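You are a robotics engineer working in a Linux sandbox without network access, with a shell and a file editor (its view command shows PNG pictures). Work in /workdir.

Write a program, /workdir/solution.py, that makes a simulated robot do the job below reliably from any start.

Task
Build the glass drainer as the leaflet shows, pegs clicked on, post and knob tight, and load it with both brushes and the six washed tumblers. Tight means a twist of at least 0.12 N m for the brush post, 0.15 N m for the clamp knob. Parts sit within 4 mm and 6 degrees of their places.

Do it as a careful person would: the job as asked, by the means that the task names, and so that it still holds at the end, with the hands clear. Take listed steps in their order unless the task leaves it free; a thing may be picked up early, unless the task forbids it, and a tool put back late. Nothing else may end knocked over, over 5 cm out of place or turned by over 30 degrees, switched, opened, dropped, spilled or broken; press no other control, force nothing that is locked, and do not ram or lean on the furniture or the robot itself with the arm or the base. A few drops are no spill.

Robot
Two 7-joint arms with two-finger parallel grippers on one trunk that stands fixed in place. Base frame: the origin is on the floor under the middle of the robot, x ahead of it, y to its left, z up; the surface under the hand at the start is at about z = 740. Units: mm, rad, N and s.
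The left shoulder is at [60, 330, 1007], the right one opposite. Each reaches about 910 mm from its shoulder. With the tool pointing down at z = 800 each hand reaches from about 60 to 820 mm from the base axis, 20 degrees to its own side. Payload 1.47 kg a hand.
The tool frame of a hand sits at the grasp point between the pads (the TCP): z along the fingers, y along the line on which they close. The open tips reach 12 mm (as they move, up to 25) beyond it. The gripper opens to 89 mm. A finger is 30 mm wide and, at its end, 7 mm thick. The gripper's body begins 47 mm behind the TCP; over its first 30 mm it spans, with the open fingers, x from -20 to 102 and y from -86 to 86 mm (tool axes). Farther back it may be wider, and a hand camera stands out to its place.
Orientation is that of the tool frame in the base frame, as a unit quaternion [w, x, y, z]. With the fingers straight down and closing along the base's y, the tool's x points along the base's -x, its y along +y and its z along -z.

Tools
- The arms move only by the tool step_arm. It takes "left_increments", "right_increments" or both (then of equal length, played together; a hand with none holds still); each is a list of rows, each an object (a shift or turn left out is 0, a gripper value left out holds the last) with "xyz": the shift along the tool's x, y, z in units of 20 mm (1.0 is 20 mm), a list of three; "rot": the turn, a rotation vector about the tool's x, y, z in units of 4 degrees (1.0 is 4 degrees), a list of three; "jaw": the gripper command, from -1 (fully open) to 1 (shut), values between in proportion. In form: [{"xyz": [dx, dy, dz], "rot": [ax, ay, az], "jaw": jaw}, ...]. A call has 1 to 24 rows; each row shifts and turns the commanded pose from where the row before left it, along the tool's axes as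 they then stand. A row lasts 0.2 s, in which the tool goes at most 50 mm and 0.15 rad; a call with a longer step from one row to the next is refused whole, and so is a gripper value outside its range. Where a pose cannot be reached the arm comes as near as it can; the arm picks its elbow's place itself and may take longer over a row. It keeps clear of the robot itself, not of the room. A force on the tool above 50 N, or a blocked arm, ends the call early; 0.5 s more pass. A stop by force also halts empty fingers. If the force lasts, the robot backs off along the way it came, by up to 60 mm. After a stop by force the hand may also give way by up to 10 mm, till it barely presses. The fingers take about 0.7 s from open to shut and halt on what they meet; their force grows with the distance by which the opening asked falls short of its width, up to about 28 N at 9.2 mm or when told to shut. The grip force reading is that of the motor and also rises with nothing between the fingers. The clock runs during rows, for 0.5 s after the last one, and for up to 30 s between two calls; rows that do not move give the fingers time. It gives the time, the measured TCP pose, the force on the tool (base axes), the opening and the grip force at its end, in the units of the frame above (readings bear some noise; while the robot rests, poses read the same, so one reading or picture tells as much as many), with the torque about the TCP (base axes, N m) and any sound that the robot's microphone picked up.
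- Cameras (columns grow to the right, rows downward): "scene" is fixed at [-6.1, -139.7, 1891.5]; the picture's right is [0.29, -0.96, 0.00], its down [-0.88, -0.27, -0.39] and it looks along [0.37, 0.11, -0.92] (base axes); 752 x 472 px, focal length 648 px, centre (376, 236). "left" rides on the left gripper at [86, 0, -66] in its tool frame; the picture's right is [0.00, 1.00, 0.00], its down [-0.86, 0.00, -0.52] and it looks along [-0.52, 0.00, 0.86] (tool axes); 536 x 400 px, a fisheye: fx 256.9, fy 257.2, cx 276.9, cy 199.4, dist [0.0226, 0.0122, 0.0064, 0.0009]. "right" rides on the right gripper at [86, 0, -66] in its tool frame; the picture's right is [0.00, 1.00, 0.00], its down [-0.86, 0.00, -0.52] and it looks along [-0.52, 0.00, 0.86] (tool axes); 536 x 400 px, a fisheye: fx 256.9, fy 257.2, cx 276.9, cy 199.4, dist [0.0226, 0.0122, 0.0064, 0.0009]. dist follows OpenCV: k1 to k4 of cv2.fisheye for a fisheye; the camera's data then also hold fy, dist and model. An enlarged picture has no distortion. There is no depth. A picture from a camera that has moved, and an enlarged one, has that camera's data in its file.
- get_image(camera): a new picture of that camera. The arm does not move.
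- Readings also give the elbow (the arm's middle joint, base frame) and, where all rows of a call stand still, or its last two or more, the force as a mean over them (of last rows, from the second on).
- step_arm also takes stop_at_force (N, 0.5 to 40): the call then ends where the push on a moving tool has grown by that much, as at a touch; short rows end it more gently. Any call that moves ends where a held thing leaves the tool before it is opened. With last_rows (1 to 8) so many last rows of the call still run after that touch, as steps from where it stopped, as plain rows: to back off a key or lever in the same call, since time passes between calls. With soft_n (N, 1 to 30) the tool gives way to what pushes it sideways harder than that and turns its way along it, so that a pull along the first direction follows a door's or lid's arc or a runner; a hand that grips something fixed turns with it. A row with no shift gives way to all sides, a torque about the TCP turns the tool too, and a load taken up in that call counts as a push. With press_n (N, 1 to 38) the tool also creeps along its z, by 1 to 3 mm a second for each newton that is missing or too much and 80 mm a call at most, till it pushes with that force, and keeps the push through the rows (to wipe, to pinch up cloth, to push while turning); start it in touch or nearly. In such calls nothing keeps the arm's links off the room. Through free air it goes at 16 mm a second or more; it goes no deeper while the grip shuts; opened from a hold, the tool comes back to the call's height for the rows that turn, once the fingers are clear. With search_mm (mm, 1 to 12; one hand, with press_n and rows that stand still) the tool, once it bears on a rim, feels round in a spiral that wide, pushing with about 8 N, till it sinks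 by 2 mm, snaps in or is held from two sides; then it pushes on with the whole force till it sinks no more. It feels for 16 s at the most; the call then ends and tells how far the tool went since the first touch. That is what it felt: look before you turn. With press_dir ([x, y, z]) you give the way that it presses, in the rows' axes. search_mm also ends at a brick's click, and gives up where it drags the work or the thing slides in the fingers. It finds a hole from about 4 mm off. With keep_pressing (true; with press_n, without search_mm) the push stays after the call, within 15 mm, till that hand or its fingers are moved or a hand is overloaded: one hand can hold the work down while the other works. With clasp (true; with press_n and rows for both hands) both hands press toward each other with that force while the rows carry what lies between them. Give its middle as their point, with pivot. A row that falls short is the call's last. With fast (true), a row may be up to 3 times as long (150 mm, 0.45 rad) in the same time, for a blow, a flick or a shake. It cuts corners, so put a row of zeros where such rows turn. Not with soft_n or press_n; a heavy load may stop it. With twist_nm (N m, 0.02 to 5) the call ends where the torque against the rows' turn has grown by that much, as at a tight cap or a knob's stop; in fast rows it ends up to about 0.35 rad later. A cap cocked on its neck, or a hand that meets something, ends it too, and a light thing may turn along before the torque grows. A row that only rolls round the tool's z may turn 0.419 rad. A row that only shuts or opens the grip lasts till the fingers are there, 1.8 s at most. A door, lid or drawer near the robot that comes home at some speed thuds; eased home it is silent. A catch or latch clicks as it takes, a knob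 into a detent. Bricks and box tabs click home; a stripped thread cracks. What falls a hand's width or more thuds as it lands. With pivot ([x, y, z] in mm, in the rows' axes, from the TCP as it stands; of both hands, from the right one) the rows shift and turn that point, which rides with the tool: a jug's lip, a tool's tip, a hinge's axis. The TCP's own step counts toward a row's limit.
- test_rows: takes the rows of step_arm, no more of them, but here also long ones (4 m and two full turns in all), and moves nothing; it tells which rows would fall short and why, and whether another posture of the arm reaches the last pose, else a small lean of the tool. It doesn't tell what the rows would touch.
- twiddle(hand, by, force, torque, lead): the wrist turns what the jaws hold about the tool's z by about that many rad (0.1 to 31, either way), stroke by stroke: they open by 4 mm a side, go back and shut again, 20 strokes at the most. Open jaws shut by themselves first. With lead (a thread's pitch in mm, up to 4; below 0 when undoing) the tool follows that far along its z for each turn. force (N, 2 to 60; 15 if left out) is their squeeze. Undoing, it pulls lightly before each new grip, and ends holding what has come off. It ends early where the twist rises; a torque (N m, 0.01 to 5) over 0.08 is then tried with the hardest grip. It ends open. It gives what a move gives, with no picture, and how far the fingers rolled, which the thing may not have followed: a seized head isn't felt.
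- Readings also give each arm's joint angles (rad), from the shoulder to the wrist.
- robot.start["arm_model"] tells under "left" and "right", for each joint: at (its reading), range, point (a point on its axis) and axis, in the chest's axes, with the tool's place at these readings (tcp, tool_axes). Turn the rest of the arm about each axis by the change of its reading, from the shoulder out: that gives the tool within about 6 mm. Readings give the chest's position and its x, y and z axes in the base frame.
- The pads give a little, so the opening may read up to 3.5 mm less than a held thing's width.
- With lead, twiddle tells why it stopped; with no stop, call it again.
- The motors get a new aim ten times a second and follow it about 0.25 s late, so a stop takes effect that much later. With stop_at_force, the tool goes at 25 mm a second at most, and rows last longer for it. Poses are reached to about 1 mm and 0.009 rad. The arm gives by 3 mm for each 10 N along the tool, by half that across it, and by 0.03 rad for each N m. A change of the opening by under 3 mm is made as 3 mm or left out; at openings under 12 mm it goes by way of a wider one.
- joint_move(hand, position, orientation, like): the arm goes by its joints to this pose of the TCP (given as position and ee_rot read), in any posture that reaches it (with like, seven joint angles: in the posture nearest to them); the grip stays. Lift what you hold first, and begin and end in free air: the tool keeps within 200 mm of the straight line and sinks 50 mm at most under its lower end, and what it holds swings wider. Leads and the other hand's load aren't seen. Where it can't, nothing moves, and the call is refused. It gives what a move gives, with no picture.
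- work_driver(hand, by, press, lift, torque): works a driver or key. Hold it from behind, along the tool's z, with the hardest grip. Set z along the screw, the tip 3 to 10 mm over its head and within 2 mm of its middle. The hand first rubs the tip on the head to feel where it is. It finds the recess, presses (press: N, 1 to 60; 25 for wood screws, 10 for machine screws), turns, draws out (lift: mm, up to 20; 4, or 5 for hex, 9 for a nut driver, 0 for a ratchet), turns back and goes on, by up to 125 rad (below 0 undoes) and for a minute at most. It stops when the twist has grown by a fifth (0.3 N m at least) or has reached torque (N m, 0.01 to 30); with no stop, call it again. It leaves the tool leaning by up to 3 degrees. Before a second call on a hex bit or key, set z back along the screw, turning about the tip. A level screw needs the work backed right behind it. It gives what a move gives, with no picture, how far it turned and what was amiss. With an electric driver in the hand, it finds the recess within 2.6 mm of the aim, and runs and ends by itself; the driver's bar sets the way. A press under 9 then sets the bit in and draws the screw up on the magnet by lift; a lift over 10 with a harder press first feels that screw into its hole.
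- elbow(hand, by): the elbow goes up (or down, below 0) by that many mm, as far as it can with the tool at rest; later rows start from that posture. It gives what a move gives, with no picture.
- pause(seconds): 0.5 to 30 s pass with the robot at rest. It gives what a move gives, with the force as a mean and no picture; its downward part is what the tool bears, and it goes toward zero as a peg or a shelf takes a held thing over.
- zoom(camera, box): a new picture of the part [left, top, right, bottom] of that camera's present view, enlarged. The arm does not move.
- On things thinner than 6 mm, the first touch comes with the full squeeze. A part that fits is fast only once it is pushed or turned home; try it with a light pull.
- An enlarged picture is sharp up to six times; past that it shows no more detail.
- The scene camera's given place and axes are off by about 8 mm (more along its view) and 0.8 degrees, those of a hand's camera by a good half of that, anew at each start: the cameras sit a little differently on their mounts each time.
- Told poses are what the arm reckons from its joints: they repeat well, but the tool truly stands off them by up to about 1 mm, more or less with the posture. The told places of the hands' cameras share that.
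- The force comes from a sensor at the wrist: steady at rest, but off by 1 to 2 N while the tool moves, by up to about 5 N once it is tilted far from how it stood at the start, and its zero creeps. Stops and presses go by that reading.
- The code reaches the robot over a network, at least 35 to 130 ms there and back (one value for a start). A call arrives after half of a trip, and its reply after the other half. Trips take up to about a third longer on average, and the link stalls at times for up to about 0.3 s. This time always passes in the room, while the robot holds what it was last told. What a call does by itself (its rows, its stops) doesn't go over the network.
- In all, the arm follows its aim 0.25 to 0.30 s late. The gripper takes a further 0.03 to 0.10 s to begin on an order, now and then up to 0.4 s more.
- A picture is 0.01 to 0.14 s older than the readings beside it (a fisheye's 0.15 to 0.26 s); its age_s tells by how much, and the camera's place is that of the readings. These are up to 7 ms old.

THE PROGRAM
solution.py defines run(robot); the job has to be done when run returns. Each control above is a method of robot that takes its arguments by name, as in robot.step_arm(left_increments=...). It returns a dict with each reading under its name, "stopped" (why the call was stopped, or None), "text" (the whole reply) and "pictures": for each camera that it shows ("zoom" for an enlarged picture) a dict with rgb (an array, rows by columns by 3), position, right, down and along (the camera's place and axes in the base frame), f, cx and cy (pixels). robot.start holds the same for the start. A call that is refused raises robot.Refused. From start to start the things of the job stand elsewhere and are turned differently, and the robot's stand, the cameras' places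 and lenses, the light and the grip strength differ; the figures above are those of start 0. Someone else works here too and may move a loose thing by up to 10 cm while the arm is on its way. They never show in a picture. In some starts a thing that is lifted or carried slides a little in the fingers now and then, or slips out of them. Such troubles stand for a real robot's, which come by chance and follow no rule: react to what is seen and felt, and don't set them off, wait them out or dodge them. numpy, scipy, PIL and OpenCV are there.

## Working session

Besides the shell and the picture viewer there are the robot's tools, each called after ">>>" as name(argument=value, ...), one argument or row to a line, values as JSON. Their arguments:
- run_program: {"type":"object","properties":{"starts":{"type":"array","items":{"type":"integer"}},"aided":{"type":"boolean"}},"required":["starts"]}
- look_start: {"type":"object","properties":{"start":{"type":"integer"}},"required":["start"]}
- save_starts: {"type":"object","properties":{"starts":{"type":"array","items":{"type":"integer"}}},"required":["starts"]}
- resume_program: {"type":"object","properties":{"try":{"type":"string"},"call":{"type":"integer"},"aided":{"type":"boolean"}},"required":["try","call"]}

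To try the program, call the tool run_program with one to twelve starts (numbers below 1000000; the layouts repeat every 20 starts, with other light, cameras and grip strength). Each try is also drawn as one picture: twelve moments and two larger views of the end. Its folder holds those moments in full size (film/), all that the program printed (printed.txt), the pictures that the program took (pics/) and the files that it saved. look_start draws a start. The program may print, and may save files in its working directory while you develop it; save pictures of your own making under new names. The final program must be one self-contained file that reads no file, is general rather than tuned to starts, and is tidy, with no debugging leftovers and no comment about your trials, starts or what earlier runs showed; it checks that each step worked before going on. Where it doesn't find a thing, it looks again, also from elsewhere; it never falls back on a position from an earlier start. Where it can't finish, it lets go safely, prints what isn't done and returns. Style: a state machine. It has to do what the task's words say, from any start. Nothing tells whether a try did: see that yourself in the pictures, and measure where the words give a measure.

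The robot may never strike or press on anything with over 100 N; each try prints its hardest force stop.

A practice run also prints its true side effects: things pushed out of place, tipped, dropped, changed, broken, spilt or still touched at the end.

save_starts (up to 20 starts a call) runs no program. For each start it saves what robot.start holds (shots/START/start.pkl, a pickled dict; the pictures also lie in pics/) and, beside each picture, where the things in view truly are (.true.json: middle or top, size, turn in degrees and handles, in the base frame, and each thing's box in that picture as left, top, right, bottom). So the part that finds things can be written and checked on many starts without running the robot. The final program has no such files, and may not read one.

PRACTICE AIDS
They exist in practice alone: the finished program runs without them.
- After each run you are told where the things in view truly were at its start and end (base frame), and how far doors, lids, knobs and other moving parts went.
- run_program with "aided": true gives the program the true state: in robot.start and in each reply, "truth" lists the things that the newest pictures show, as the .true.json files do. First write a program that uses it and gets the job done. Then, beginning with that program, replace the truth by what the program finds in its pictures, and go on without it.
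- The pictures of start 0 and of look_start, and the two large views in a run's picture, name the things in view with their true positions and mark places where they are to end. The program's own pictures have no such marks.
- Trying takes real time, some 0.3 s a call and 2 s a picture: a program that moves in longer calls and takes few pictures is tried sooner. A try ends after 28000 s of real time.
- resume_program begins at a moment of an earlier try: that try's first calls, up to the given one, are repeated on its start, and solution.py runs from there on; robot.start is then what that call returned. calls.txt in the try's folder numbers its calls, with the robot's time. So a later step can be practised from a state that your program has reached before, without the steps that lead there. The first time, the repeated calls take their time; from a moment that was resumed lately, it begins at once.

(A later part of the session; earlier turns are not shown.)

```bash
cd /workdir && cat src/g_scene.py
```

```text
# --------------------------------------------------------------------------- what stands on the table

TABLE_LOW, TABLE_HIGH = (130, -700), (1060, 700)
POST_SHOULDER = THREAD + 105.5 * Z
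HOLES = [Pose([x, 0, PLATE.shape.length - 84]) for x, _ in PLATE.shape.holes]
ON_TRAY = (1.5, 1.5, 0.5, 0.01, 0.01, 0.4)


class Slot:
    """A place in the drainer. The part goes down into it by depth, and has found it once it is within catch.

    A filled slot is fast if its part is clicked on or clamped, and doubted if its part was not seen there.
    """

    def __init__(self, kind, place, depth, catch):
        self.kind, self.place, self.depth, self.catch = kind, place, depth, catch
        self.filled = self.fast = self.doubted = False


def leaflet_steps():
    """The slots in the tray's frame, in the order of the leaflet."""
    plate = Pose(POST_SHOULDER, turn(np.pi / 2 * Z))
    return ([Slot(PEG, Pose(stud), 13, 11) for stud in STUDS]
            + [Slot(CUP, Pose(ring), 4, 3.2) for ring in RINGS]
            + [Slot(POST, Pose(THREAD), 15, 11), Slot(PLATE, plate, 20, 6),
               Slot(KNOB, Pose(POST_SHOULDER + PLATE.shape.length * Z), 13, 11.5)]
            + [Slot(BRUSH, plate @ hole, 84, 8) for hole in HOLES]
            + [Slot(GREEN if stud[1] > 0 else CLEAR, Pose(stud), 57, 6) for stud in STUDS])


def half_turned(pose):
    return pose @ Pose(R=turn(np.pi * Z))


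def ring_support(tray, pictures):
    outline = joined(*[circle(level(ring, 14), radius) for ring in RINGS for radius in (25.7, 22.7)])
    return sum(Sight(picture, lambda x: picture.camera.inverse() @ tray, lambda eye: outline, None,
                     picture.hidden).support(None) for picture in pictures)


def stands_on(thing, other):
    return other.distance(level(thing.middle, other.pose.p[2]) + np.outer(np.arange(-20, 130, 4), Z)).min() < 3


def candidates_in(chart, wanted):
    things = [thing for kind, count in wanted.items() if count for rest in kind.rests
              for thing in chart.candidates(kind, rest, count + 3) if thing.score > 0.25]
    for thing in things:
        thing.pose, thing.support = fit_pose(thing.kind, thing.pose, chart.pictures, 12 if thing.kind is PLATE else 8)
    return things


def sift(candidates, wanted, known):
    """The best candidates that do not stand in one another; wanted gives the number for each kind."""
    found = []
    for thing in sorted(candidates, key=lambda thing: -thing.score * thing.support):
        if (thing.support > 0.3 and thing.score * thing.support > 0.16 and sum(other.kind is thing.kind for other in found) < wanted[thing.kind]
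                and not any(stands_on(thing, other) or stands_on(other, thing) for other in known + found)):
            found.append(thing)
    return found


class Scene:
    """What is known of the table, the drainer and the loose parts."""

    def __init__(self, table):
        self.table, self.border = table, None
        self.tray = self.leaflet = None
        self.blocks, self.rails, self.loose = [], [], []
        self.slots = leaflet_steps()

    def seat(self, slot):
        return self.tray.pose @ slot.place

    @property
    def fitted(self):
        return [Thing(slot.kind, self.seat(slot)) for slot in self.slots if slot.filled]

    @property
    def wanted(self):
        return Counter(slot.kind for slot in self.slots if not slot.filled)

    def slots_for(self, *kinds):
        return [slot for slot in self.slots if slot.kind in kinds]

    @property
    def things(self):
        return [thing for thing in (self.tray, self.leaflet) if thing] + self.blocks + self.rails + self.loose + self.fitted

    def inset(self, points):
        """How far within the table's border the points lie."""
        inward = unit(cross(Z, np.roll(self.border, -1, axis=0) - self.border))
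        return (points @ inward.T - (self.border * inward).sum(1)).min(-1)

    def ground(self, point):
        return self.table + FLOOR * (self.tray.kind.shape.covers(self.tray.pose.inverse()(point)))

    def settled(self, kind, pose):
        """The thing as it comes to rest on the table when it is let go in this pose."""
        side = bearing(pose.R[:, 0] if kind is PLATE else pose.axis)
        return Thing(kind, Pose(level(pose.p, self.table), turn(side * Z)) @ kind.rests[0 if pose.axis[2] > 0.8 else -1])

    def spot_tray(self, pictures):
        found = Chart(pictures, self.table, TABLE_LOW, TABLE_HIGH, 8).candidates(TRAY, Pose(), 1)
        if not found:
            raise Setback("the tray is not in sight")
        return found[0].pose

    def adopt_tray(self, pose, pictures):
        """Takes the tray's pose, with its x toward the end that has the rings."""
        self.tray = Thing(TRAY, max(pose, half_turned(pose), key=lambda end: ring_support(end, pictures)))
        self.table = pose.p[2]

    def track_tray(self, pictures, errors=(3, 15)):
        """Brings the tray's pose up to date; tells whether it was seen near its last place."""
        fast = [slot for slot in self.slots_for(PEG, PLATE) if slot.fast]
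        rims = [picture.without(self.fitted + self.loose) for picture in pictures]
        others = [Thing(slot.kind, self.seat(slot)) for slot in self.slots if slot.filled and slot not in fast]
        views = [picture.without(others) for picture in pictures]
        riders = [(slot.kind, slot.place, view) for slot in fast for view in views]
        for error in errors:
            pose, support = fit_pose(TRAY, self.tray.pose.at_height(self.table), rims, error, ON_TRAY, riders=riders)
            if support > 0.6:
                self.tray.pose = pose
                return True
        return False

    def refind_tray(self, pictures):
        if not self.track_tray(pictures):
            pose = self.spot_tray(pictures)
            self.tray.pose = max(pose, half_turned(pose), key=lambda end: end.R[:, 0] @ self.tray.pose.R[:, 0])
            if not self.track_tray(pictures, (20,)):
                raise Setback("the tray's outline is not to be made out")

    def find_leaflet(self, pictures):
        chart = Chart(pictures, self.table, TABLE_LOW, TABLE_HIGH, 8)
        self.border = chart.table_border()
        chart.allowed = (self.inset(chart.cells) > 0) & (self.tray.distance(chart.cells) > 10) & (chart.votes("table", 0) < 0.1)
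        found = chart.candidates(LEAFLET, Pose(), 3)
        for thing in found:
            facing = thing.pose if thing.pose.R[:, 1] @ thing.pose.p > 0 else half_turned(thing.pose)
            thing.pose, thing.support = fit_pose(LEAFLET, facing, pictures, 20)
        if not any(thing.support > 0.4 for thing in found):
            raise Setback("the leaflet is not in sight")
        self.leaflet = max(found, key=lambda thing: thing.support)

    def open_ground(self, points):
        """Whether the points lie on the table and not under or behind the leaflet."""
        local = self.leaflet.pose.inverse()(points)
        return (self.inset(points) > 0) & ((np.abs(local[..., 0]) > Tent.HALF[0]) | (local[..., 1] < Tent.FRONT[1]))

    def search(self, pictures, wanted, known, low=TABLE_LOW, high=TABLE_HIGH, step=4):
        """Finds loose things on the table and, if some are still missing, on the tray's floor."""
        pictures, found = [picture.without([self.leaflet]) for picture in pictures], []
        for rise in (0, FLOOR):
            chart = Chart(pictures, self.table + rise, low, high, step)
            chart.allowed = self.open_ground(chart.cells) & (self.ground(chart.cells) == self.table + rise)
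            missing = {kind: count - sum(thing.kind is kind for thing in found) for kind, count in wanted.items()}
            candidates = candidates_in(chart, missing)
            blocks = sift([thing for thing in candidates if thing.kind is BLOCK], missing, known)
            posts = self.posts_in(blocks, pictures) if missing.get(POST) else []
            missing[POST] = missing.get(POST, 0) - len(posts)
            found += blocks + posts + sift([thing for thing in candidates if thing.kind is not BLOCK], missing,
                                           known + found + blocks)
        return found

    @staticmethod
    def posts_in(blocks, pictures):
        fits = [fit_pose(POST, block.pose @ Pose([x, 0, 5.6]), pictures, 3) for block in blocks for x in (-60, 0, 60)]
        return [Thing(POST, pose, 1.0, support) for pose, support in sorted(fits, key=lambda fit: -fit[1])[:1]
                if support > 0.42]

    def take_stock(self, pictures):
        """Finds afresh all that is not yet in the drainer."""
        if not self.leaflet:
            self.find_leaflet(pictures)
        doubted = [slot for slot in self.slots if slot.doubted]
        for slot in doubted:
            slot.filled = False
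        found = self.search(pictures, {BLOCK: 1, **self.wanted}, self.fitted)
        self.blocks = [thing for thing in found if thing.kind is BLOCK] or self.blocks
        self.loose = [thing for thing in found if thing.kind is not BLOCK]
        for slot in doubted:
            seated = [thing for thing in self.loose if thing.kind is slot.kind and norm(thing.pose.p - self.seat(slot).p) < 4]
            self.loose = [thing for thing in self.loose if thing not in seated]
            slot.filled = bool(seated) or sum(thing.kind is slot.kind for thing in self.loose) < self.wanted[slot.kind]
            slot.doubted = slot.filled and not seated
        for thing in self.loose:
            self.note_rails(thing)

    def note_rails(self, thing):
        if thing.kind is PLATE and thing.pose.p[2] > self.ground(thing.pose.p) + 6:
            self.rails = [Thing(RAIL, thing.pose @ Pose(x * X)) for x in (-27.5, 27.5)]

    def note_plate(self, pose):
        """The plate is clamped in this pose; the brushes go where its holes really are."""
        plate, *brushes = self.slots_for(PLATE, BRUSH)
        plate.place, plate.fast = self.tray.pose.inverse() @ pose, True
        for slot, hole in zip(brushes, HOLES):
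            slot.place = plate.place @ hole
```

```bash
cd /workdir && cat src/h_hand.py
```

```text
# --------------------------------------------------------------------------- hands

IN_GRIP = (6, 6, 0.5, 0.7, 0.7, 6)
THREAD_LEAD = 1.25


@lru_cache(maxsize=None)
def hand_points(opening):
    """Points over the hand and the margin that each is given; the finger ends are known best."""
    boxes = hand_boxes(opening)
    parts = [box_points(box, 10 if box[2, 1] > 0 else 15) for box in boxes]
    return np.vstack(parts), np.concatenate([np.full(len(part), 0.0 if box[2, 1] > 0 else 4.0)
                                             for part, box in zip(parts, boxes)])


class Hand(Arm):
    """An arm with its camera and its load: a Thing whose pose is in the tool frame."""

    def __init__(self, link, name):
        super().__init__(link, name)
        data = link.robot.start["pictures"][name]
        self.eye = Eye(data, self.pose)
        self.lens = Picture(data, self.eye, self.pose.p, self.opening)
        self.load, self.load_width = None, 0.0
        self.home = Pose([490, 670 * self.side, 1040], downward(40 * DEG * self.side))

    def snap(self, box=None):
        self.link.settle()
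        if box is None:
            data = self.link.call("get_image", camera=self.name)["pictures"][self.name]
        else:
            data = self.link.call("zoom", camera=self.name, box=[int(edge) for edge in box])["pictures"]["zoom"]
        picture = Picture(data, self.eye, self.pose.p, self.opening)
        self.aim = picture.tool
        return picture

    def close_up(self, points):
        """An enlarged picture of these points, which are given in the tool frame."""
        pixels = self.lens.project(self.eye.mount.inverse()(points))
        half = min(np.ptp(pixels, axis=0).max() / 2 + 25, 150)
        middle = np.clip((pixels.min(0) + pixels.max(0)) / 2, half, self.lens.size - half)
        return self.snap(np.r_[middle - half, middle + half])

    @property
    def holds(self):
        return self.load is not None and abs(self.opening - self.load_width) < 4

    @property
    def carried(self):
        return Thing(self.load.kind, self.aim @ self.load.pose)

    def look_at_load(self):
        """Measures how the load lies between the fingers now; it may have slid or swung."""
        picture, kind = self.close_up(self.load.skin), self.load.kind
        pads = picture.tool @ Pose((tip_reach(self.opening) - 10) * Z, np.array([X, Z, -Y]).T)
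        for error in (3, 9, 18):
            pose, support = fit_pose(kind, picture.tool @ self.load.pose, [picture], error, IN_GRIP, pads)
            if support > 0.55:
                self.load.pose = picture.tool.inverse() @ pose
                return True
        return False

    def spin(self, angle):
        """Runs a part along its thread by that angle, or till it gets stiff; returns how far."""
        limit = {"torque": 0.06} if angle > 0 else {}
        reply = self.link.call("twiddle", hand=self.name, by=angle, lead=np.sign(angle) * THREAD_LEAD, force=20, **limit)
        self.aim = self.pose
        return float(reply["fingers rolled"])

    def wrench(self, torque):
        """Grips and turns on in small steps; returns the twist that was reached, which may fall short of the torque."""
        self.link.settle()
        zero, twist, turned = self.reading("moment")[2], 0.0, 0.0
        self.grip(0)
        while twist < torque and turned < 50:
            step = 3.0 if twist < 0.115 else 1.3
            self.play([self.aim @ Pose(R=turn(step * DEG * Z))], still=2)
            twist, turned = self.reading("moment")[2] - zero, turned + step
        return twist


# --------------------------------------------------------------------------- planning

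NEVER = np.inf
HOVER, TRAVEL_GAP, ROOMY, ELBOW_ROOM = 25.0, 18.0, 22.0, 90.0
SPREAD, LET_GO = 22.0, 14.0
MOST_LEAN = 63 * DEG
EASY, MOST_TWIST = 100, 1.3


def lean_of(pose):
    return np.arccos(np.clip(-pose.axis[2], -1, 1))


def awkwardness(hand, points):
    """How far (mm) the points lie outside the ring round the shoulder in which the arm works freely, or across the body."""
    ring = np.abs(np.linalg.norm((points - hand.shoulder)[..., :2], axis=-1) - 465) - 115
    return np.maximum(ring, 0) + 0.7 * np.maximum(-hand.side * points[..., 1], 0)


def raises(kind, grip):
    """Whether a part can be stood on the table from this grip; with a pitch below 0 the camera goes down."""
    return -35 * DEG - kind.lean < grip.pitch < MOST_LEAN + kind.lean


def cheapest(options):
    return min(options, key=lambda option: option[0], default=(NEVER, None))


class Take:
    """A way for one hand to take one thing."""

    def __init__(self, hand, thing, grip, pose):
        self.hand, self.thing, self.grip = hand, thing, grip
        self.held = pose.inverse() @ thing.pose
        self.opening = grip.width + SPREAD

    @property
    def pose(self):
        return self.thing.pose @ self.held.inverse()


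class Goal:
    """Where the tool lets go of its load: in a slot or, with none, on the table."""

    def __init__(self, pose, held, slot=None):
        self.part, self.slot = pose @ held, slot
        self.approach = HOVER + (slot.depth if slot else 0)

    def pose(self, held):
        return self.part @ held.inverse()


def rise_over(thing, pose):
    """How far a hand at this pose has to rise to have its finger tips over the thing."""
    return thing.skin[:, 2].max() + HOVER - pose(25 * Z)[2] + 15 * np.sin(lean_of(pose))


class Planner:
    """Chooses hands, grips, places and paths that are in reach and keep clear of everything."""

    def __init__(self, scene, hands):
        self.scene, self.hands, self.spoilt, self.crowded = scene, hands, [], []
        self.things, self.bounds, self.robot = [], None, {}

    def refresh(self):
        self.things = self.scene.things
        self.bounds = np.array([thing.bounds for thing in self.things]).reshape(-1, 2, 3)
        for hand, other in zip(self.hands, self.hands[::-1]):
            centres, radii = other.chain.spheres(other.posture(other.home)[0])
            bases = [level(arm.shoulder, z) for arm in (hand, other) for z in (780, 860, 940)]
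            self.robot[hand] = (np.vstack([centres, other.home(-70 * Z), bases]),
                                np.r_[radii + 20, 130, np.full(3, 75), np.full(3, 100)])

    def gaps(self, hand, points, margins):
        """The room between some spheres and the table, the robot and each thing."""
        lows, highs = (np.ascontiguousarray(points.T) + sign * (margins + ROOMY) for sign in (-1, 1))
        low, high = lows.min(1), highs.max(1)
        centres, radii = self.robot[hand]
        near = np.linalg.norm(np.clip(centres, low, high) - centres, axis=1) < radii
        gaps = np.full(2 + len(self.things), ROOMY)
        gaps[-1] = low[2] + ROOMY - self.scene.table
        gaps[-2] = (cdist(centres[near], points) - radii[near, None] - margins).min(initial=ROOMY)
        for i in np.flatnonzero(np.all((self.bounds[:, 0] < high) & (self.bounds[:, 1] > low), axis=1)):
            near = np.all((self.bounds[i, 0, :, None] < highs) & (self.bounds[i, 1, :, None] > lows), axis=0)
            if near.any():
                gaps[i] = (self.things[i].distance(points[near]) - margins[near]).min()
        return gaps

    def arm_gaps(self, hand, joints):
        centres, radii = hand.chain.spheres(joints)
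        return self.gaps(hand, centres[4:], radii[4:])

    def rate(self, hand, pose, opening, rise):
        """The cost of having the hand at this pose and of going straight up from it."""
        if norm(pose(-200 * Z) - hand.shoulder) > 790:
            return NEVER
        points, margins = hand_points(round(opening))
        gaps = self.gaps(hand, pose(points), margins)
        if gaps.min() < 1.2:
            return NEVER
        joints, slack = hand.posture(pose)
        if slack > 0.1:
            slack = min(slack, hand.chain.follow(joints, [pose.shifted(rise * Z)])[1])
        if slack < 0.1:
            return NEVER
        gaps = np.min([gaps, self.arm_gaps(hand, joints), self.gaps(hand, pose(points) + rise / 2 * Z, margins)], axis=0)
        if gaps.min() < 1.2:
            return NEVER
        spoilt = sum(who is hand and norm(bad.p - pose.p) < 80 and norm(turn_vector(bad.R.T @ pose.R)) < 0.5
                     for who, bad in self.spoilt)
        return ((np.maximum(ROOMY - gaps, 0) ** 2).sum() / 12 + 80 * max(0.55 - slack, 0) + 2 * abs(joints[6])
                + 4 * abs(joints[4]) + 60 * max(0.3 - joints[5], 0) + 0.4 * lean_of(pose) / DEG + 0.1 * awkwardness(hand, pose.p) + 60 * spoilt)

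    def grasp(self, thing, grip, spin):
        """The tool's pose for a grip, drawn back so that the finger tips stay off the ground."""
        pose = thing.pose @ spin @ grip.pose
        if lean_of(pose) > MOST_LEAN or abs(pose.R[2, 1]) > 0.3:
            return None
        lowest = min(pose(hand_points(round(width))[0][hand_points(round(width))[1] == 0])[:, 2].min()
                     for width in (grip.width, grip.width + SPREAD))
        back = max(0, self.scene.ground(thing.middle) + 2 - lowest) / -pose.axis[2]
        return pose.shifted(-back * pose.axis) if back < grip.bite - 1 else None

    def take(self, hand, thing, grip):
        """The cost and the best way of taking the thing with that hand and grip."""
        poses = [self.grasp(thing, grip, spin) for spin in thing.kind.spins]
        cost, pose = cheapest((self.rate(hand, pose, grip.width + SPREAD, rise_over(thing, pose)), pose)
                              for pose in poses if pose)
        return cost + grip.risk, pose and Take(hand, thing, grip, pose)

    def allows(self, take):
        self.refresh()
        return self.rate(take.hand, take.pose, take.opening, rise_over(take.thing, take.pose)) < NEVER

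    def takes(self, thing, grips):
        takes = [self.take(hand, thing, grip) for hand in self.hands for grip in grips]
        return sorted([option for option in takes if option[0] < NEVER], key=lambda option: option[0])

    def into_slot(self, hand, held, width, slot):
        """The cost and goal of fitting a part that is held like this."""
        poses = [self.scene.seat(slot) @ spin @ held.inverse() for spin in slot.kind.spins]
        cost, pose = cheapest((self.rate(hand, pose, width + LET_GO, slot.depth + HOVER), pose)
                              for pose in poses if lean_of(pose) < slot.kind.tilt + 2.5 * DEG)
        return cost, pose and Goal(pose, held, slot)

    def finish_costs(self, slot):
        """What it costs each hand to fit a part that it finds standing."""
        plain = [grip for grip in slot.kind.grips if 0 <= grip.pitch <= min(slot.kind.tilt, 31 * DEG)]
        return {hand: min(self.into_slot(hand, grip.pose.inverse(), grip.width, slot)[0] for grip in plain)
                for hand in self.hands}

    def free_spots(self, thing, room, onward):
        """Places on the table with that much room, best first; onward gives each hand's cost of going on from one."""
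        cells = Chart([], self.scene.table, TABLE_LOW, TABLE_HIGH, 35).cells.reshape(-1, 3)
        cells = cells[self.scene.open_ground(cells) & (self.scene.inset(cells) > room + 30)]
        for crowded in self.crowded:
            cells = cells[crowded.distance(cells) > room + ELBOW_ROOM + 20]
        free = np.min([other.distance(cells + z * Z) for other in self.things if other is not thing for z in (10, 30)], axis=0)
        costs = np.min([cost + 0.4 * awkwardness(hand, cells) for hand, cost in onward.items()], axis=0)
        costs += 0.02 * np.linalg.norm(cells - thing.pose.p, axis=1) + 0.4 * np.maximum(room + 55 - free, 0)
        return [(costs[i], cells[i]) for i in np.argsort(costs) if free[i] > room + 20 and costs[i] < NEVER]

    def onto_table(self, hand, thing, held, width, finish, standing):
        """The cost and goal of setting a part down, standing or lying, where it is better to be had."""
        kind, pitch = thing.kind, np.arctan2(held.axis[0], -held.axis[2])
        lying = np.sign(pitch) * np.arccos(np.clip(kind.rests[-1].axis[2] / np.hypot(*held.axis[::2]), -1, 1))
        tip = np.clip(pitch, -kind.lean, kind.lean) if standing else lying
        if abs(pitch - tip) > MOST_LEAN or (abs(held.axis[1]) > 0.2 if standing else kind.rests[-1].axis[2] > 0.9):
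            return NEVER, None
        skin = held(kind.shape.skin) @ downward(0, pitch - tip).T
        middle = (skin.min(0) + skin.max(0)) / 2
        offset, room = -level(middle, skin[:, 2].min()), np.hypot(*(skin - middle).T[:2]).max()
        onward = {other: cost + 12 * (other is not hand) for other, cost in finish.items()} if standing else {hand: 0}
        options = []
        for cost, spot in self.free_spots(thing, room, onward)[:90]:
            if len(options) == 3:
                break
            poses = [Pose(spot + turn(side * Z) @ offset, downward(side, pitch - tip)) for side in np.arange(0, 360, 20) * DEG]
            rated = [(self.rate(hand, pose, width + SPREAD, 2 * HOVER), pose) for pose in poses]
            if not standing:
                rated = [(here + self.raising_cost(hand, self.scene.settled(kind, pose @ held)), pose)
                         for here, pose in rated if here < NEVER]
            here, pose = cheapest(rated)
            if here < NEVER:
                options.append((cost + here, Goal(pose, held)))
        return cheapest(options)

    def raising_cost(self, hand, thing):
        return min(self.take(hand, thing, grip)[0] for grip in thing.kind.grips if raises(thing.kind, grip))

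    def direct(self, thing, slot):
        """The cheapest take that leads straight into the slot; pitched grips are tried as far as they may be cheaper."""
        best = NEVER, None, None
        for grip in thing.kind.grips:
            if abs(grip.pitch) <= thing.kind.tilt and best[0] > 15 + abs(grip.pitch) / DEG:
                for cost, take in self.takes(thing, [grip]):
                    more, goal = self.into_slot(take.hand, take.held, grip.width, slot)
                    best = cheapest([best, (cost + more, take, goal)])
        return best

    def staged(self, thing, finish, standing):
        """The cheapest take that leads to a better place on the table."""
        options = []
        grips = [grip for grip in thing.kind.grips if raises(thing.kind, grip) or not standing]
        for cost, take in self.takes(thing, grips):
            if len(options) < 2:
                more, goal = self.onto_table(take.hand, thing, take.held, take.grip.width, finish, standing)
                options += [(cost + more, take, goal)] if goal else []
        return cheapest(options)

    def fetch(self, things, slot):
        """The cost, take and goal that bring one of the things into the slot, or else nearer to it."""
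        best = NEVER, None
        for thing in things:
            best = cheapest([best, self.direct(thing, slot)])
            if best[0] < EASY:
                return best
        finish = self.finish_costs(slot)
        for standing in (True, False):
            for thing in things if standing or best[0] == NEVER else ():
                cost, *option = self.staged(thing, finish, standing)
                best = cheapest([best, (cost + 30, *option)])
                if best[0] < 2 * EASY:
                    return best
        return best

    def aside(self, thing):
        """The cost, take and goal that get a thing out of the way."""
        anywhere = dict.fromkeys(self.hands, 0)
        standing = self.staged(thing, anywhere, True)
        return standing if standing[0] < NEVER else self.staged(thing, anywhere, False)

    def ways(self, slot):
        """What may be done next for the slot, the most pressing first: clear the tray, fetch a part, make room round one."""
        loose, self.crowded = self.scene.loose, []
        for thing in loose:
            if self.scene.ground(thing.middle) > self.scene.table:
                yield self.fetch([thing], slot) if thing.kind is slot.kind else self.aside(thing)
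        parts = [thing for thing in loose if thing.kind is slot.kind]
        parts.sort(key=lambda thing: min(awkwardness(hand, thing.pose.p) + 0.1 * norm(thing.pose.p - hand.shoulder)
                                         for hand in self.hands) - 1000 * thing.upright)
        yield self.fetch(parts, slot)
        pairs = [(part.distance(other.skin).min(), part, other) for part in parts for other in loose if other not in parts]
        for gap, part, neighbour in sorted(pairs, key=lambda pair: pair[0]):
            if gap < ELBOW_ROOM:
                self.crowded = [part]
                yield self.aside(neighbour)

    def plan(self, slot):
        self.refresh()
        for cost, *take_and_goal in self.ways(slot):
            if cost < NEVER:
                return take_and_goal
        raise Setback(f"no {slot.kind.name} is to be had")

    def new_goal(self, hand, slot, fit):
        """Where to go with the load as it is held now; fit tells whether it may go into the slot."""
        self.refresh()
        held, width = hand.load.pose, hand.load_width
        goal = self.into_slot(hand, held, width, slot)[1] if fit and hand.load.kind is slot.kind else None
        for standing in (True, False):
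            goal = goal or self.onto_table(hand, hand.carried, held, width, self.finish_costs(slot), standing)[1]
        if not goal:
            raise Setback(f"there is no place for the {hand.load.kind.name}")
        return goal

    def viewpoint(self, hand, target, distance, side, pitch=0.0):
        """A pose that looks at the target, swung toward the shoulder as far as the reach needs."""
        self.refresh()
        R = downward(side, pitch)
        away = -R @ (hand.eye.told.R @ [0, -0.14, 0.99] * distance + hand.eye.told.p)
        for angle in range(0, 50, 10):
            swung = turn(angle * DEG * unit(cross(Z, hand.shoulder - target)))
            pose = Pose(target + swung @ away, swung @ R)
            if self.rate(hand, pose, FULL_OPENING, 0) < 45:
                return pose
        return None

    def path(self, hand, goal, opening):
        """A low way to the goal (up, across and down) that keeps hand, load and arm clear and, if it can, the arm untwisted."""
        self.refresh()
        points, margins = hand_points(round(opening))
        if hand.load:
            points, margins = np.vstack([points, hand.load.skin]), np.r_[margins, np.zeros(len(hand.load.skin))]
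        beacons = ((hand.aim.p + goal.p) / 2, goal), (hand.aim.p, hand.aim), (goal.p, goal)
        detours = [[Pose(level(hand.shoulder + radius * unit(flat(beacon - hand.shoulder)), self.scene.table),
                         downward(bearing(like.R[:, 1]) + np.pi / 2))] for beacon, like in beacons for radius in (560, 430)]
        ways = []
        for detour in [[]] + detours:
            tours = (self.tour(hand, [self.lifted(hand, pose, points, rise) for pose in (hand.aim, *detour, goal)],
                               goal, points, margins) for rise in (40, 65, 90, 115, 140, 165, 195, 230, 285))
            ways += islice(filter(None, tours), 1)
            if ways and ways[-1][0] < MOST_TWIST:
                break
        if not ways:
            raise Setback(f"there is no way for the {hand.name} hand")
        return cheapest(ways)[1]

    def lifted(self, hand, pose, points, rise):
        """The pose with these points that high over the table, or as high as the arm reaches."""
        lifts = np.arange(self.scene.table + rise - pose(points)[:, 2].min(), 0, -20)
        return next((high for high in (pose.shifted(lift * Z) for lift in lifts) if hand.posture(high)[1] > 0.15), pose)

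    def tour(self, hand, stops, goal, points, margins):
        """The arm's twist at the end and the poses through the stops; only the climb and the descent may be tight."""
        poses, joints, across = [], hand.joints, []
        for leg, (start, end) in enumerate(zip([hand.aim] + stops, stops + [goal])):
            if norm(end.p - start.p) > 0.1 or norm(end.R - start.R) > 1e-3:
                route, track, slack = hand.route(start, joints, end, step=36 if hand.load else ROW_MM)
                if slack < min(0.05, hand.chain.slack(hand.joints) - 0.02):
                    return None
                across += zip([start] + route, route, track) if 0 < leg < len(stops) else []
                poses, joints = poses + route + [end], track[-1]
        for before, after, posture in across:
            gaps = [self.gaps(hand, cloud, margins) for cloud in (before(points), (before(points) + after(points)) / 2)]
            *things, robot, table = np.min(gaps + [self.arm_gaps(hand, posture) + 6], axis=0)
            if min([table] + things) < TRAVEL_GAP or robot < 0:
                return None
        return hand.twist(joints, goal), poses or [goal]
```

```bash
cd /workdir && cat src/j_job.py; cat dev/tail.py dev/build.sh
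```

```text
# --------------------------------------------------------------------------- the job

SURVEY_VIEWS = ((350, 290, 1080, 0, 3), (480, 220, 1080, 0, 35), (700, 380, 1070, 20, 32), (430, 500, 1060, 80, 20))
TRAY_VIEWS = ((80, 0), (-80, 10))
WIDE_BOX = (120, 20, 434, 334)
TORQUES = {POST: 0.25, KNOB: 0.22}
TABLE_HEIGHT = 740.0
MOST_SETBACKS, MOST_TAKES = 9, 70


class Job:
    """A state machine: each state is a method that returns the next state, or raises Setback."""

    def __init__(self, robot):
        self.link = Link(robot)
        self.hands = [Hand(self.link, name) for name in ("left", "right")]
        self.scene = Scene(TABLE_HEIGHT)
        self.planner = Planner(self.scene, self.hands)
        self.hand, self.slot, self.take, self.goal = self.hands[0], None, None, None
        self.setbacks = self.takes = self.surveys = self.misses = self.inspections = 0

    def run(self):
        state = self.survey
        while state:
            try:
                state = state()
            except Setback as setback:
                print(f"setback in {state.__name__}: {setback}")
                self.setbacks += 1
                state = None if state == self.finish else self.recover if self.setbacks < 2 * MOST_SETBACKS else self.finish
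        missing = [f"{count} x {kind.name}" for kind, count in self.scene.wanted.items()]
        missing += [f"{slot.kind.name} (not seen in its place)" for slot in self.scene.slots if slot.doubted]
        print("not done: " + ", ".join(missing) if missing else "done")

    # ---- moves that several states use

    def travel(self, hand, goal, opening=None):
        try:
            hand.go(self.planner.path(hand, goal, max(opening or 0, hand.opening)), opening)
        except Setback:
            if not hand.load or hand.holds:
                self.planner.spoilt.append((hand, goal))
            raise

    def park(self, hand):
        """Brings the hand home; by the joints if there is no straight way or the arm is twisted."""
        if norm(hand.aim.p - hand.home.p) > 5:
            try:
                self.travel(hand, hand.home)
            except Setback:
                hand.play(line(hand.aim, hand.aim.at_height(hand.home.p[2])))
        if norm(hand.aim.p - hand.home.p) > 5 or hand.twist(hand.joints, hand.aim) > 0.4:
            hand.unwind(hand.home)

    def views(self, hand, target, distance):
        """Pictures of the target, from one side after another."""
        side = bearing(hand.aim.R[:, 0])
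        for more in (0, 100, -100, 180):
            pose = self.planner.viewpoint(hand, target, distance, side + more * DEG, 10 * DEG)
            if pose:
                self.travel(hand, pose, FULL_OPENING)
                yield hand.snap()

    def look_round(self):
        """Pictures of the whole table by both hands, from somewhat other places each time."""
        pictures, aside = [], 30 * np.sin(2.0 * self.surveys)
        self.surveys += 1
        for hand in self.hands:
            self.park(hand)
        for x, y, z, side, pitch in SURVEY_VIEWS:
            paths = {hand: line(hand.aim, Pose([x, hand.side * (y + aside), z], downward(hand.side * side * DEG, pitch * DEG)))
                     for hand in self.hands}
            play_together(self.link, paths, dict.fromkeys(self.hands, FULL_OPENING))
            pictures += [hand.snap() for hand in self.hands]
        play_together(self.link, {hand: line(hand.aim, hand.home) for hand in self.hands})
        return pictures

    def calibrate(self, pictures):
        """Finds how the cameras sit and where the tray is; returns the close pictures of it."""
        for hand in self.hands:
            hand.eye.learn_table([picture for picture in pictures if picture.eye is hand.eye][1])
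        rough, close, trays = self.scene.spot_tray(pictures), [], []
        for hand in self.hands:
            own = []
            for side, pitch in TRAY_VIEWS:
                self.travel(hand, self.planner.viewpoint(hand, rough.p, 400, hand.side * side * DEG, pitch * DEG) or hand.aim)
                own.append(hand.snap(WIDE_BOX))
            self.park(hand)
            tray, support = calibrate(own, rough)
            if support < 0.7:
                raise Setback(f"the {hand.name} camera does not make out the tray and the fingers")
            close, trays = close + own, trays + [tray]
        self.scene.adopt_tray(Pose((trays[0].p + trays[1].p) / 2, trays[0].R), close)
        return close

    def sight_of(self, slot, picture, error=4):
        """Where the picture shows the slot's part, how far that is from its place (mm) and how clearly."""
        seat = self.scene.seat(slot)
        pose, support = fit_pose(slot.kind, seat, [picture], error)
        ends = np.outer([-1, 1], 54 * X * (slot.kind is PLATE))
        return pose, np.linalg.norm(pose(ends) - seat(ends), axis=1).max(), support

    def sees_in_place(self, slot, picture):
        _, offset, support = self.sight_of(slot, picture)
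        return support > 0.35 and offset < 3

    def drainer_views(self, target, distance=300):
        return (picture for picture in self.views(self.hand, target, distance) if self.scene.track_tray([picture]))

    def let_go(self, opening, thing):
        hand = self.hand
        hand.grip(opening)
        hand.load = None
        hand.move(hand.aim.shifted(rise_over(thing, hand.aim) * Z), step=25)

    def put_away(self):
        """Lowers what is still held until it bears, and opens the fingers."""
        hand = self.hand
        if hand.holds:
            hand.feel_down(hand.carried.skin[:, 2].min() - self.scene.table + 3)
        if hand.load:
            hand.grip(hand.load_width + LET_GO)
            hand.load = None

    # ---- states

    def survey(self):
        pictures = self.look_round()
        if self.scene.tray:
            self.scene.refind_tray(pictures)
        else:
            pictures += self.calibrate(pictures)
        self.scene.take_stock(pictures)
        if len(self.scene.loose) < self.scene.wanted.total() and self.misses < 1:
            self.misses += 1
            return self.survey
        self.misses = 0
        return self.choose

    def choose(self):
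        """Takes up the leaflet's next step, and plans how to get a part there."""
        self.slot = next((slot for slot in self.scene.slots if not slot.filled), None)
        self.takes += 1
        if self.takes > MOST_TAKES or self.setbacks >= MOST_SETBACKS:
            return self.finish
        if not self.slot:
            return self.inspect
        self.take, self.goal = self.planner.plan(self.slot)
        if self.take.hand is not self.hand or self.hand.twist(self.hand.joints, self.hand.aim) > 0.9:
            self.park(self.hand)
        self.hand = self.take.hand
        return self.approach

    def approach(self):
        """Hovers over the part and looks whether it is still there."""
        hand, take, thing = self.hand, self.take, self.take.thing
        self.travel(hand, take.pose.shifted(rise_over(thing, take.pose) * Z), take.opening)
        pose, support = fit_pose(thing.kind, thing.pose, [hand.snap()], 10)
        if support < 0.45:
            return self.relocate
        shift, thing.pose = norm(pose.p - thing.pose.p), pose
        self.scene.note_rails(thing)
        return self.choose if shift > 3 and not self.planner.allows(take) else self.pick

    def pick(self):
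        hand, take, thing = self.hand, self.take, self.take.thing
        rise = rise_over(thing, take.pose)
        hand.move(take.pose.shifted((rise - HOVER / 2) * Z))
        touched = hand.feel_down(rise - HOVER / 2, step=5) > 2.5
        if touched or abs(hand.grip(0) - take.grip.width) > take.grip.play:
            print(f"missed the {thing.kind.name}")
            self.planner.spoilt.append((hand, take.pose))
            hand.grip(take.opening)
            hand.move(hand.aim.shifted(rise * Z))
            return self.relocate
        self.scene.loose.remove(thing)
        hand.load, hand.load_width = Thing(thing.kind, hand.pose.inverse() @ thing.pose), hand.opening
        return self.carry

    def relocate(self):
        """Looks for a part that is not where it was, in the neighbourhood first."""
        scene, thing = self.scene, self.take.thing
        print(f"looking for the {thing.kind.name} again")
        scene.loose = [other for other in scene.loose if other is not thing]
        for picture in islice(self.views(self.hand, thing.middle, 300), 2):
            found = scene.search([picture], {thing.kind: 1}, scene.loose + scene.fitted + scene.blocks,
                                 thing.pose.p - 160, thing.pose.p + 160, 3)
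            if found and found[0].support > 0.45:
                scene.loose += found
                return self.choose
        return self.survey

    def carry(self):
        """Brings the load over its goal and measures there how it lies in the fingers."""
        hand, goal = self.hand, self.goal
        self.travel(hand, goal.pose(hand.load.pose).shifted(goal.approach * Z))
        before = hand.load.pose
        hand.look_at_load()
        if not hand.holds:
            raise Setback(f"the {hand.load.kind.name} has slipped out")
        if norm(swing(before.axis, hand.load.pose.axis)) > 5 * DEG or norm(hand.load.pose.p - before.p) > 6:
            print(f"the {hand.load.kind.name} has slid in the fingers")
            self.goal = self.planner.new_goal(hand, self.slot, bool(goal.slot))
            return self.carry
        return self.insert if goal.slot else self.set_down

    def set_down(self):
        hand, kind = self.hand, self.hand.load.kind
        hand.move(self.goal.pose(hand.load.pose).shifted(10 * Z))
        if hand.feel_down(12, force=3, step=3) > 9 or not hand.holds:
            raise Setback(f"the {kind.name} did not reach the table")
        thing = self.scene.settled(kind, hand.pose @ hand.load.pose)
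        self.let_go(hand.load_width + SPREAD, thing)
        self.scene.loose.append(thing)
        return self.choose

    def insert(self):
        """Lines the load up with its slot as the camera sees it now, and lowers it in; feels round about if it bears."""
        hand, slot, scene = self.hand, self.slot, self.scene
        picture, before = hand.snap().without([hand.carried]), scene.seat(slot)
        if not scene.track_tray([picture]):
            raise Setback("the tray is not where it was")
        self.goal.part = scene.seat(slot) @ before.inverse() @ self.goal.part
        seated, self.link.snaps = self.goal.pose(hand.load.pose), 0
        ring = [(1.6 + self.setbacks % 2) * heading(angle) for angle in np.array([0, 180, 60, 240, 120, 300]) * DEG]
        for offset, height in [(0 * Z, slot.depth + 14)] + [(spot, slot.depth + 4) for spot in ring]:
            hand.move(seated.shifted(offset + height * Z), step=15)
            hand.feel_down(height + 4)
            hand.press_down(5, 4)
            gap = hand.pose.p[2] - seated.p[2]
            if hand.holds and gap < slot.catch:
                return self.click if slot.kind is PEG else self.tighten if slot.kind in TORQUES else self.release
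            if not hand.holds or gap > slot.depth + 3:
                break
            hand.move(hand.aim.shifted(4 * Z))
        raise Setback(f"the {slot.kind.name} did not go in")

    def click(self):
        hand = self.hand
        for force in (18, 24, 30):
            if not self.link.snaps:
                hand.press_down(force, 7)
        if not self.link.snaps and not (hand.look_at_load() and hand.carried.pose.p[2] < self.goal.part.p[2] + 2.5):
            raise Setback("the peg did not click")
        self.slot.fast = True
        return self.release

    def tighten(self):
        """Runs the part down its thread with the tool on its axis, and then turns it tight against the measured twist."""
        hand, kind = self.hand, self.slot.kind
        seat = (hand.pose @ hand.load.pose).p
        upright = Pose(seat, downward(bearing(hand.aim.R[:, 0]))).shifted(kind.grips[0].pose.p)
        if norm(flat(upright.p - hand.aim.p)) > 1.2 or upright.p[2] > hand.aim.p[2] + 2 or lean_of(hand.aim) > 1.5 * DEG:
            hand.grip(hand.load_width + 8)
            hand.move(upright, step=10)
        rolled = 0.0
        for _ in range(3):
            stretch = hand.spin(31)
            rolled += stretch
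            if stretch < 27 and rolled < 10:
                break
            twist = hand.wrench(TORQUES[kind]) if stretch < 27 else 0
            if twist >= TORQUES[kind]:
                print(f"{kind.name} tightened to {twist:.2f} N m")
                self.slot.fast = True
                return self.release
        hand.spin(-min(rolled + 4, 31))
        hand.grip(0)
        raise Setback(f"the {kind.name} does not run down its thread")

    def release(self):
        hand, slot = self.hand, self.slot
        self.let_go(hand.load_width + LET_GO, Thing(slot.kind, self.scene.seat(slot)))
        slot.filled = True
        if not slot.fast:
            return self.check
        self.setbacks = 0
        return self.gauge_plate if slot.kind is KNOB else self.choose

    def check(self):
        """Looks whether the part sits in its place; one that is seen beside it is taken again."""
        slot, astray = self.slot, []
        for picture in self.drainer_views(self.scene.seat(slot).p):
            if self.sees_in_place(slot, picture):
                self.setbacks = 0
                return self.choose
            pose, offset, support = self.sight_of(slot, picture, 12)
            astray += [pose] if support > 0.6 and offset > 3 else []
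            if len(astray) > 1 and norm(astray[-1].p - astray[-2].p) < 3:
                print(f"the {slot.kind.name} sits beside its place")
                slot.filled, self.setbacks = False, self.setbacks + 1
                self.scene.loose.append(Thing(slot.kind, pose))
                return self.choose
        slot.doubted = True
        raise Setback(f"the {slot.kind.name} is not seen in its place")

    def gauge_plate(self):
        """Measures how the knob has left the plate."""
        plate, = self.scene.slots_for(PLATE)
        for picture in self.drainer_views(self.scene.seat(plate).p):
            pose, offset, support = self.sight_of(plate, picture, 10)
            if support > 0.55:
                print(f"the plate's holes are {offset:.1f} mm off their places")
                self.scene.note_plate(pose)
                break
        return self.choose

    def inspect(self):
        """A last look at what is only loaded; whatever is not seen is looked for on the table."""
        unseen = self.scene.slots_for(BRUSH, GREEN, CLEAR)
        for picture in self.drainer_views(self.scene.tray.pose.p, 380):
            unseen = [slot for slot in unseen if not self.sees_in_place(slot, picture)]
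            if not unseen:
                break
        for slot in self.scene.slots_for(BRUSH, GREEN, CLEAR):
            slot.doubted = slot in unseen
        self.inspections += 1
        return self.survey if unseen and self.inspections < 2 else self.finish

    def recover(self):
        """With a load still in hand, tries again or sets it down; else has another look at everything."""
        hand = self.hand
        hand.aim = hand.pose
        if hand.holds and self.setbacks < MOST_SETBACKS + 3:
            hand.move(hand.aim.shifted(HOVER * Z), step=15)
            self.goal = self.planner.new_goal(hand, self.slot, self.setbacks % 3 > 0 and self.setbacks < MOST_SETBACKS)
            return self.carry
        self.put_away()
        return self.survey if self.setbacks < MOST_SETBACKS else self.finish

    def finish(self):
        self.put_away()
        for hand in self.hands:
            self.park(hand)


def run(robot):
    Job(robot).run()


# ======================= development logging =======================
import pickle, time, sys, os, traceback
np.set_printoptions(precision=1, suppress=True, linewidth=200)
LOG=open('log.txt','w'); META={'snaps':[],'fits':[],'states':[]}; DEV={'n':0,'t':0,'state':'','job':None,'T0':time.time()}
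def log(*a): LOG.write(' '.join(str(x) for x in a)+'\n'); LOG.flush()
def _extra(r): return ' | '.join(l[:150] for l in r['text'].split('\n') if l and not l.startswith(('stopped in row','time','left_','right_','chest')) and 'joints allow' not in l and not l.startswith('stops so far'))
_call=Link.call
def call(self,name,**k):
    r=_call(self,name,**k); DEV['n']+=1; DEV['t']=self.readings['time']
    if name not in('pause','get_image','zoom'):
        h=k.get('hand') or ('left' if 'left_increments' in k else 'right'); o={a:b for a,b in k.items() if not a.endswith('increments') and a not in('hand','press_dir','like','position','orientation')}
        log(f"  #{DEV['n']} t{DEV['t']:.0f} {name if name!='step_arm' else len(k[h+'_increments'])} {h[0].upper()}",o or '',np.array(r[h+'_position']),'w',r[h+'_width'],'F',np.array(r[h+'_ft_force']),('Mz %.2f'%r[h+'_moment'][2]) if DEV['state']=='tighten' else '',(r['stopped'] or '')[:17],_extra(r))
    return r
Link.call=call
_snap=Hand.snap
def snap(self,box=None):
    p=_snap(self,box); p.id=len(META['snaps']); os.makedirs('snaps',exist_ok=True)
    META['snaps'].append(dict(n=DEV['n'],hand=self.name,tool=(p.tool.p,p.tool.R),opening=p.opening,focal=p.focal,centre=p.centre,bend=p.bend,state=DEV['state']))
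    cv2.imwrite(f'snaps/{p.id}.png',p.raw[...,::-1]); return p
Hand.snap=snap
_pinit=Picture.__init__
def pinit(self,data,*a): _pinit(self,data,*a); self.raw=np.asarray(data['rgb'],np.uint8); self.id=-1
Picture.__init__=pinit
_fit_pose=fit_pose
def fit_pose(kind,pose,pictures,error=8.0,freedom=ON_TOP,frame=None,riders=()):
    q,s=_fit_pose(kind,pose,pictures,error,freedom,frame,riders)
    if sys._getframe(1).f_code.co_name not in('candidates_in','<listcomp>','posts_in','find_leaflet'):
        R=pictures[0].tool.R; c=kind.shape.length/2*Z
        log(f'    fit {len(META["fits"])} {kind.name} pic{pictures[0].id} e{error} sup {s:.2f} tool-d',R.T@(q.p-pose.p),'mid',R.T@(q(c)-pose(c)),'rot',R.T@turn_vector(q.R@pose.R.T)/DEG,'at',q.p)
        META['fits'].append(dict(kind=kind.name,pics=[p.id for p in pictures],pose=(pose.p,pose.R),out=(q.p,q.R),sup=s,error=error,freedom=freedom,frame=frame and (frame.p,frame.R),state=DEV['state']))
    return q,s
def _dump():
    J=DEV['job']; META['eyes']={h.name:(h.eye.told.p,h.eye.told.R,h.eye.mount.p,h.eye.mount.R,h.eye.table) for h in J.hands}
    pickle.dump(META,open('meta.pkl','wb'))
def _scene(J):
    sc=J.scene; P=lambda q:(q.p,q.R)
    return dict(table=sc.table,border=sc.border,things=[(t.kind.name,*P(t.pose)) for t in sc.things if t.kind in(TRAY,LEAFLET,BLOCK,RAIL)]+[(t.kind.name,*P(t.pose)) for t in sc.loose],filled=[s.filled for s in sc.slots],fast=[s.fast for s in sc.slots],places=[P(s.place) for s in sc.slots],
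        eyes={h.name:(*P(h.eye.told),*P(h.eye.mount),h.eye.table) for h in J.hands})
def _wrap(name):
    f=getattr(Job,name)
    def g(self):
        DEV['state']=name; DEV['job']=self; h=self.hand
        log(f"== {name} #{DEV['n']} t{DEV['t']:.0f} real{time.time()-DEV['T0']:.0f}",self.slot.kind.name if self.slot else '')
        if name in('choose','survey','finish'): META['states'].append((DEV['n'],name,_scene(self))); _dump()
        try: r=f(self)
        except Setback as e: log('!! setback',e); raise
        if name=='choose' and self.slot: log('   plan',self.hand.name,f'pitch {self.take.grip.pitch/DEG:.0f}',self.take.thing.pose.p,'->',self.goal.part.p,'slot' if self.goal.slot else 'table')
        if name=='survey': log('   found',' '.join(f'{t.kind.name[:3]}{"" if t.upright else "_"}({t.pose.p[0]:.0f},{t.pose.p[1]:.0f},{t.pose.p[2]:.0f}):{t.score:.2f}/{t.support:.2f}' for t in self.scene.loose+self.scene.blocks))
        return r
    g.__name__=name; setattr(Job,name,g)
for _n in STATES: _wrap(_n)
_print=print
def print(*a):
    log('>>',*a)
    if 'in place' not in str(a[0]): _print(f"#{DEV['n']}",*a)
EXPERIMENT=None; MOST_SETBACKS=4
_press=Arm.press_down
def press_down(self,force,rows):
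    z=self.pose.p[2]; _press(self,force,rows); J=DEV['job']; s=J.goal.pose(self.load.pose).p
    log(f'    gap {J.slot.kind.name} {force}N before {z-s[2]:.1f} after {self.pose.p[2]-s[2]:.1f} off',(self.pose.p-s)[:2])
Arm.press_down=press_down
_go=Arm.go; DROPS=[]
def go(self,poses,opening=None):
    if DEV['state']=='carry' and self.load and self.load.kind in DROPS and len(poses)>8:
        DROPS.remove(self.load.kind); k=int(DEV['rng'].integers(2,len(poses)-3)); _go(self,poses[:k]); self.play(poses[k:k+3],self.load_width+10)
        print('TEST DROP',self.load.kind.name,'at',poses[k].p.round()); raise Setback('test drop')
    _go(self,poses,opening)
Arm.go=go
def run(robot):
    DEV['rng']=np.random.default_rng(int(abs(robot.start.get('left_position',[1])[0])*10)+int(time.time())%1000); DROPS[:]=[k for k in (CUP,POST,PLATE,KNOB,BRUSH,GREEN,CLEAR) if DEV['rng'].random()<DROP_SHARE]
    if RESUME:
        S0=pickle.load(open(f'/workdir/runs/{RESUME[0]}/start.pkl','rb')); now=dict(robot.start)
        if 'left_position' not in now: now=robot.pause(seconds=0.5)
        robot.start.clear(); robot.start.update(S0)
    pickle.dump(dict(robot.start),open('start.pkl','wb'))
    J=Job(robot); DEV['job']=J
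    try:
        if RESUME:
            J.link.readings=now
            for h in J.hands: h.aim=h.pose
            n,_,S=[s for s in pickle.load(open(f'/workdir/runs/{RESUME[0]}/meta.pkl','rb'))['states'] if s[0]<=RESUME[1]][-1]
            K={k.name:k for k in (TRAY,LEAFLET,BLOCK,RAIL,PEG,CUP,POST,PLATE,KNOB,BRUSH,GREEN,CLEAR)}; sc=J.scene; T=[Thing(K[k],Pose(p,R)) for k,p,R in S['things']]
            sc.table,sc.border=S['table'],S['border']; sc.tray,sc.leaflet=T[:2]; sc.blocks=[t for t in T if t.kind is BLOCK]; sc.rails=[t for t in T if t.kind is RAIL]; sc.loose=[t for t in T[2:] if t.kind not in (BLOCK,RAIL)]
            for s,f in zip(sc.slots,S['filled']): s.filled=f
            for s,f in zip(sc.slots,S.get('fast',[s.filled and s.kind in(PEG,POST,KNOB) for s in sc.slots])): s.fast=f
            for s,q in zip(sc.slots,S.get('places',[])): s.place=Pose(*q)
            for h in J.hands: e=S['eyes'][h.name]; h.eye.told,h.eye.mount,h.eye.table=Pose(*e[:2]),Pose(*e[2:4]),e[4]
            J.hand=max(J.hands,key=lambda h:norm(h.pose.p-h.home.p)); DEV['n']=RESUME[1]
            def survey(): del J.survey; return (EXPERIMENT(J) if EXPERIMENT else J.choose)
            if _=='choose': J.survey=survey
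        J.run()
    except Exception: log(traceback.format_exc()); raise
    finally: _dump(); _print('calls',DEV['n'],'sim',round(DEV['t']),'real',round(time.time()-DEV['T0']))
#!/bin/bash
# build.sh [RUNDIR CALL] : solution.py with the logging tail
cd /workdir; R=None; [ -n "$1" ] && R="('$1',$2)"
ST=$(python -c "
import re;s=open('src/j_job.py').read();print(re.findall(r'def (\w+)\(self\):',s[s.index('# ---- states'):]))")
{ cat src/*.py; echo "RESUME=$R; DROP_SHARE=${DROP:-0}"; echo "STATES=[n for n in $ST]"; cat dev/tail.py; } > solution.py; python -c "import ast;ast.parse(open('/workdir/solution.py').read())"
```

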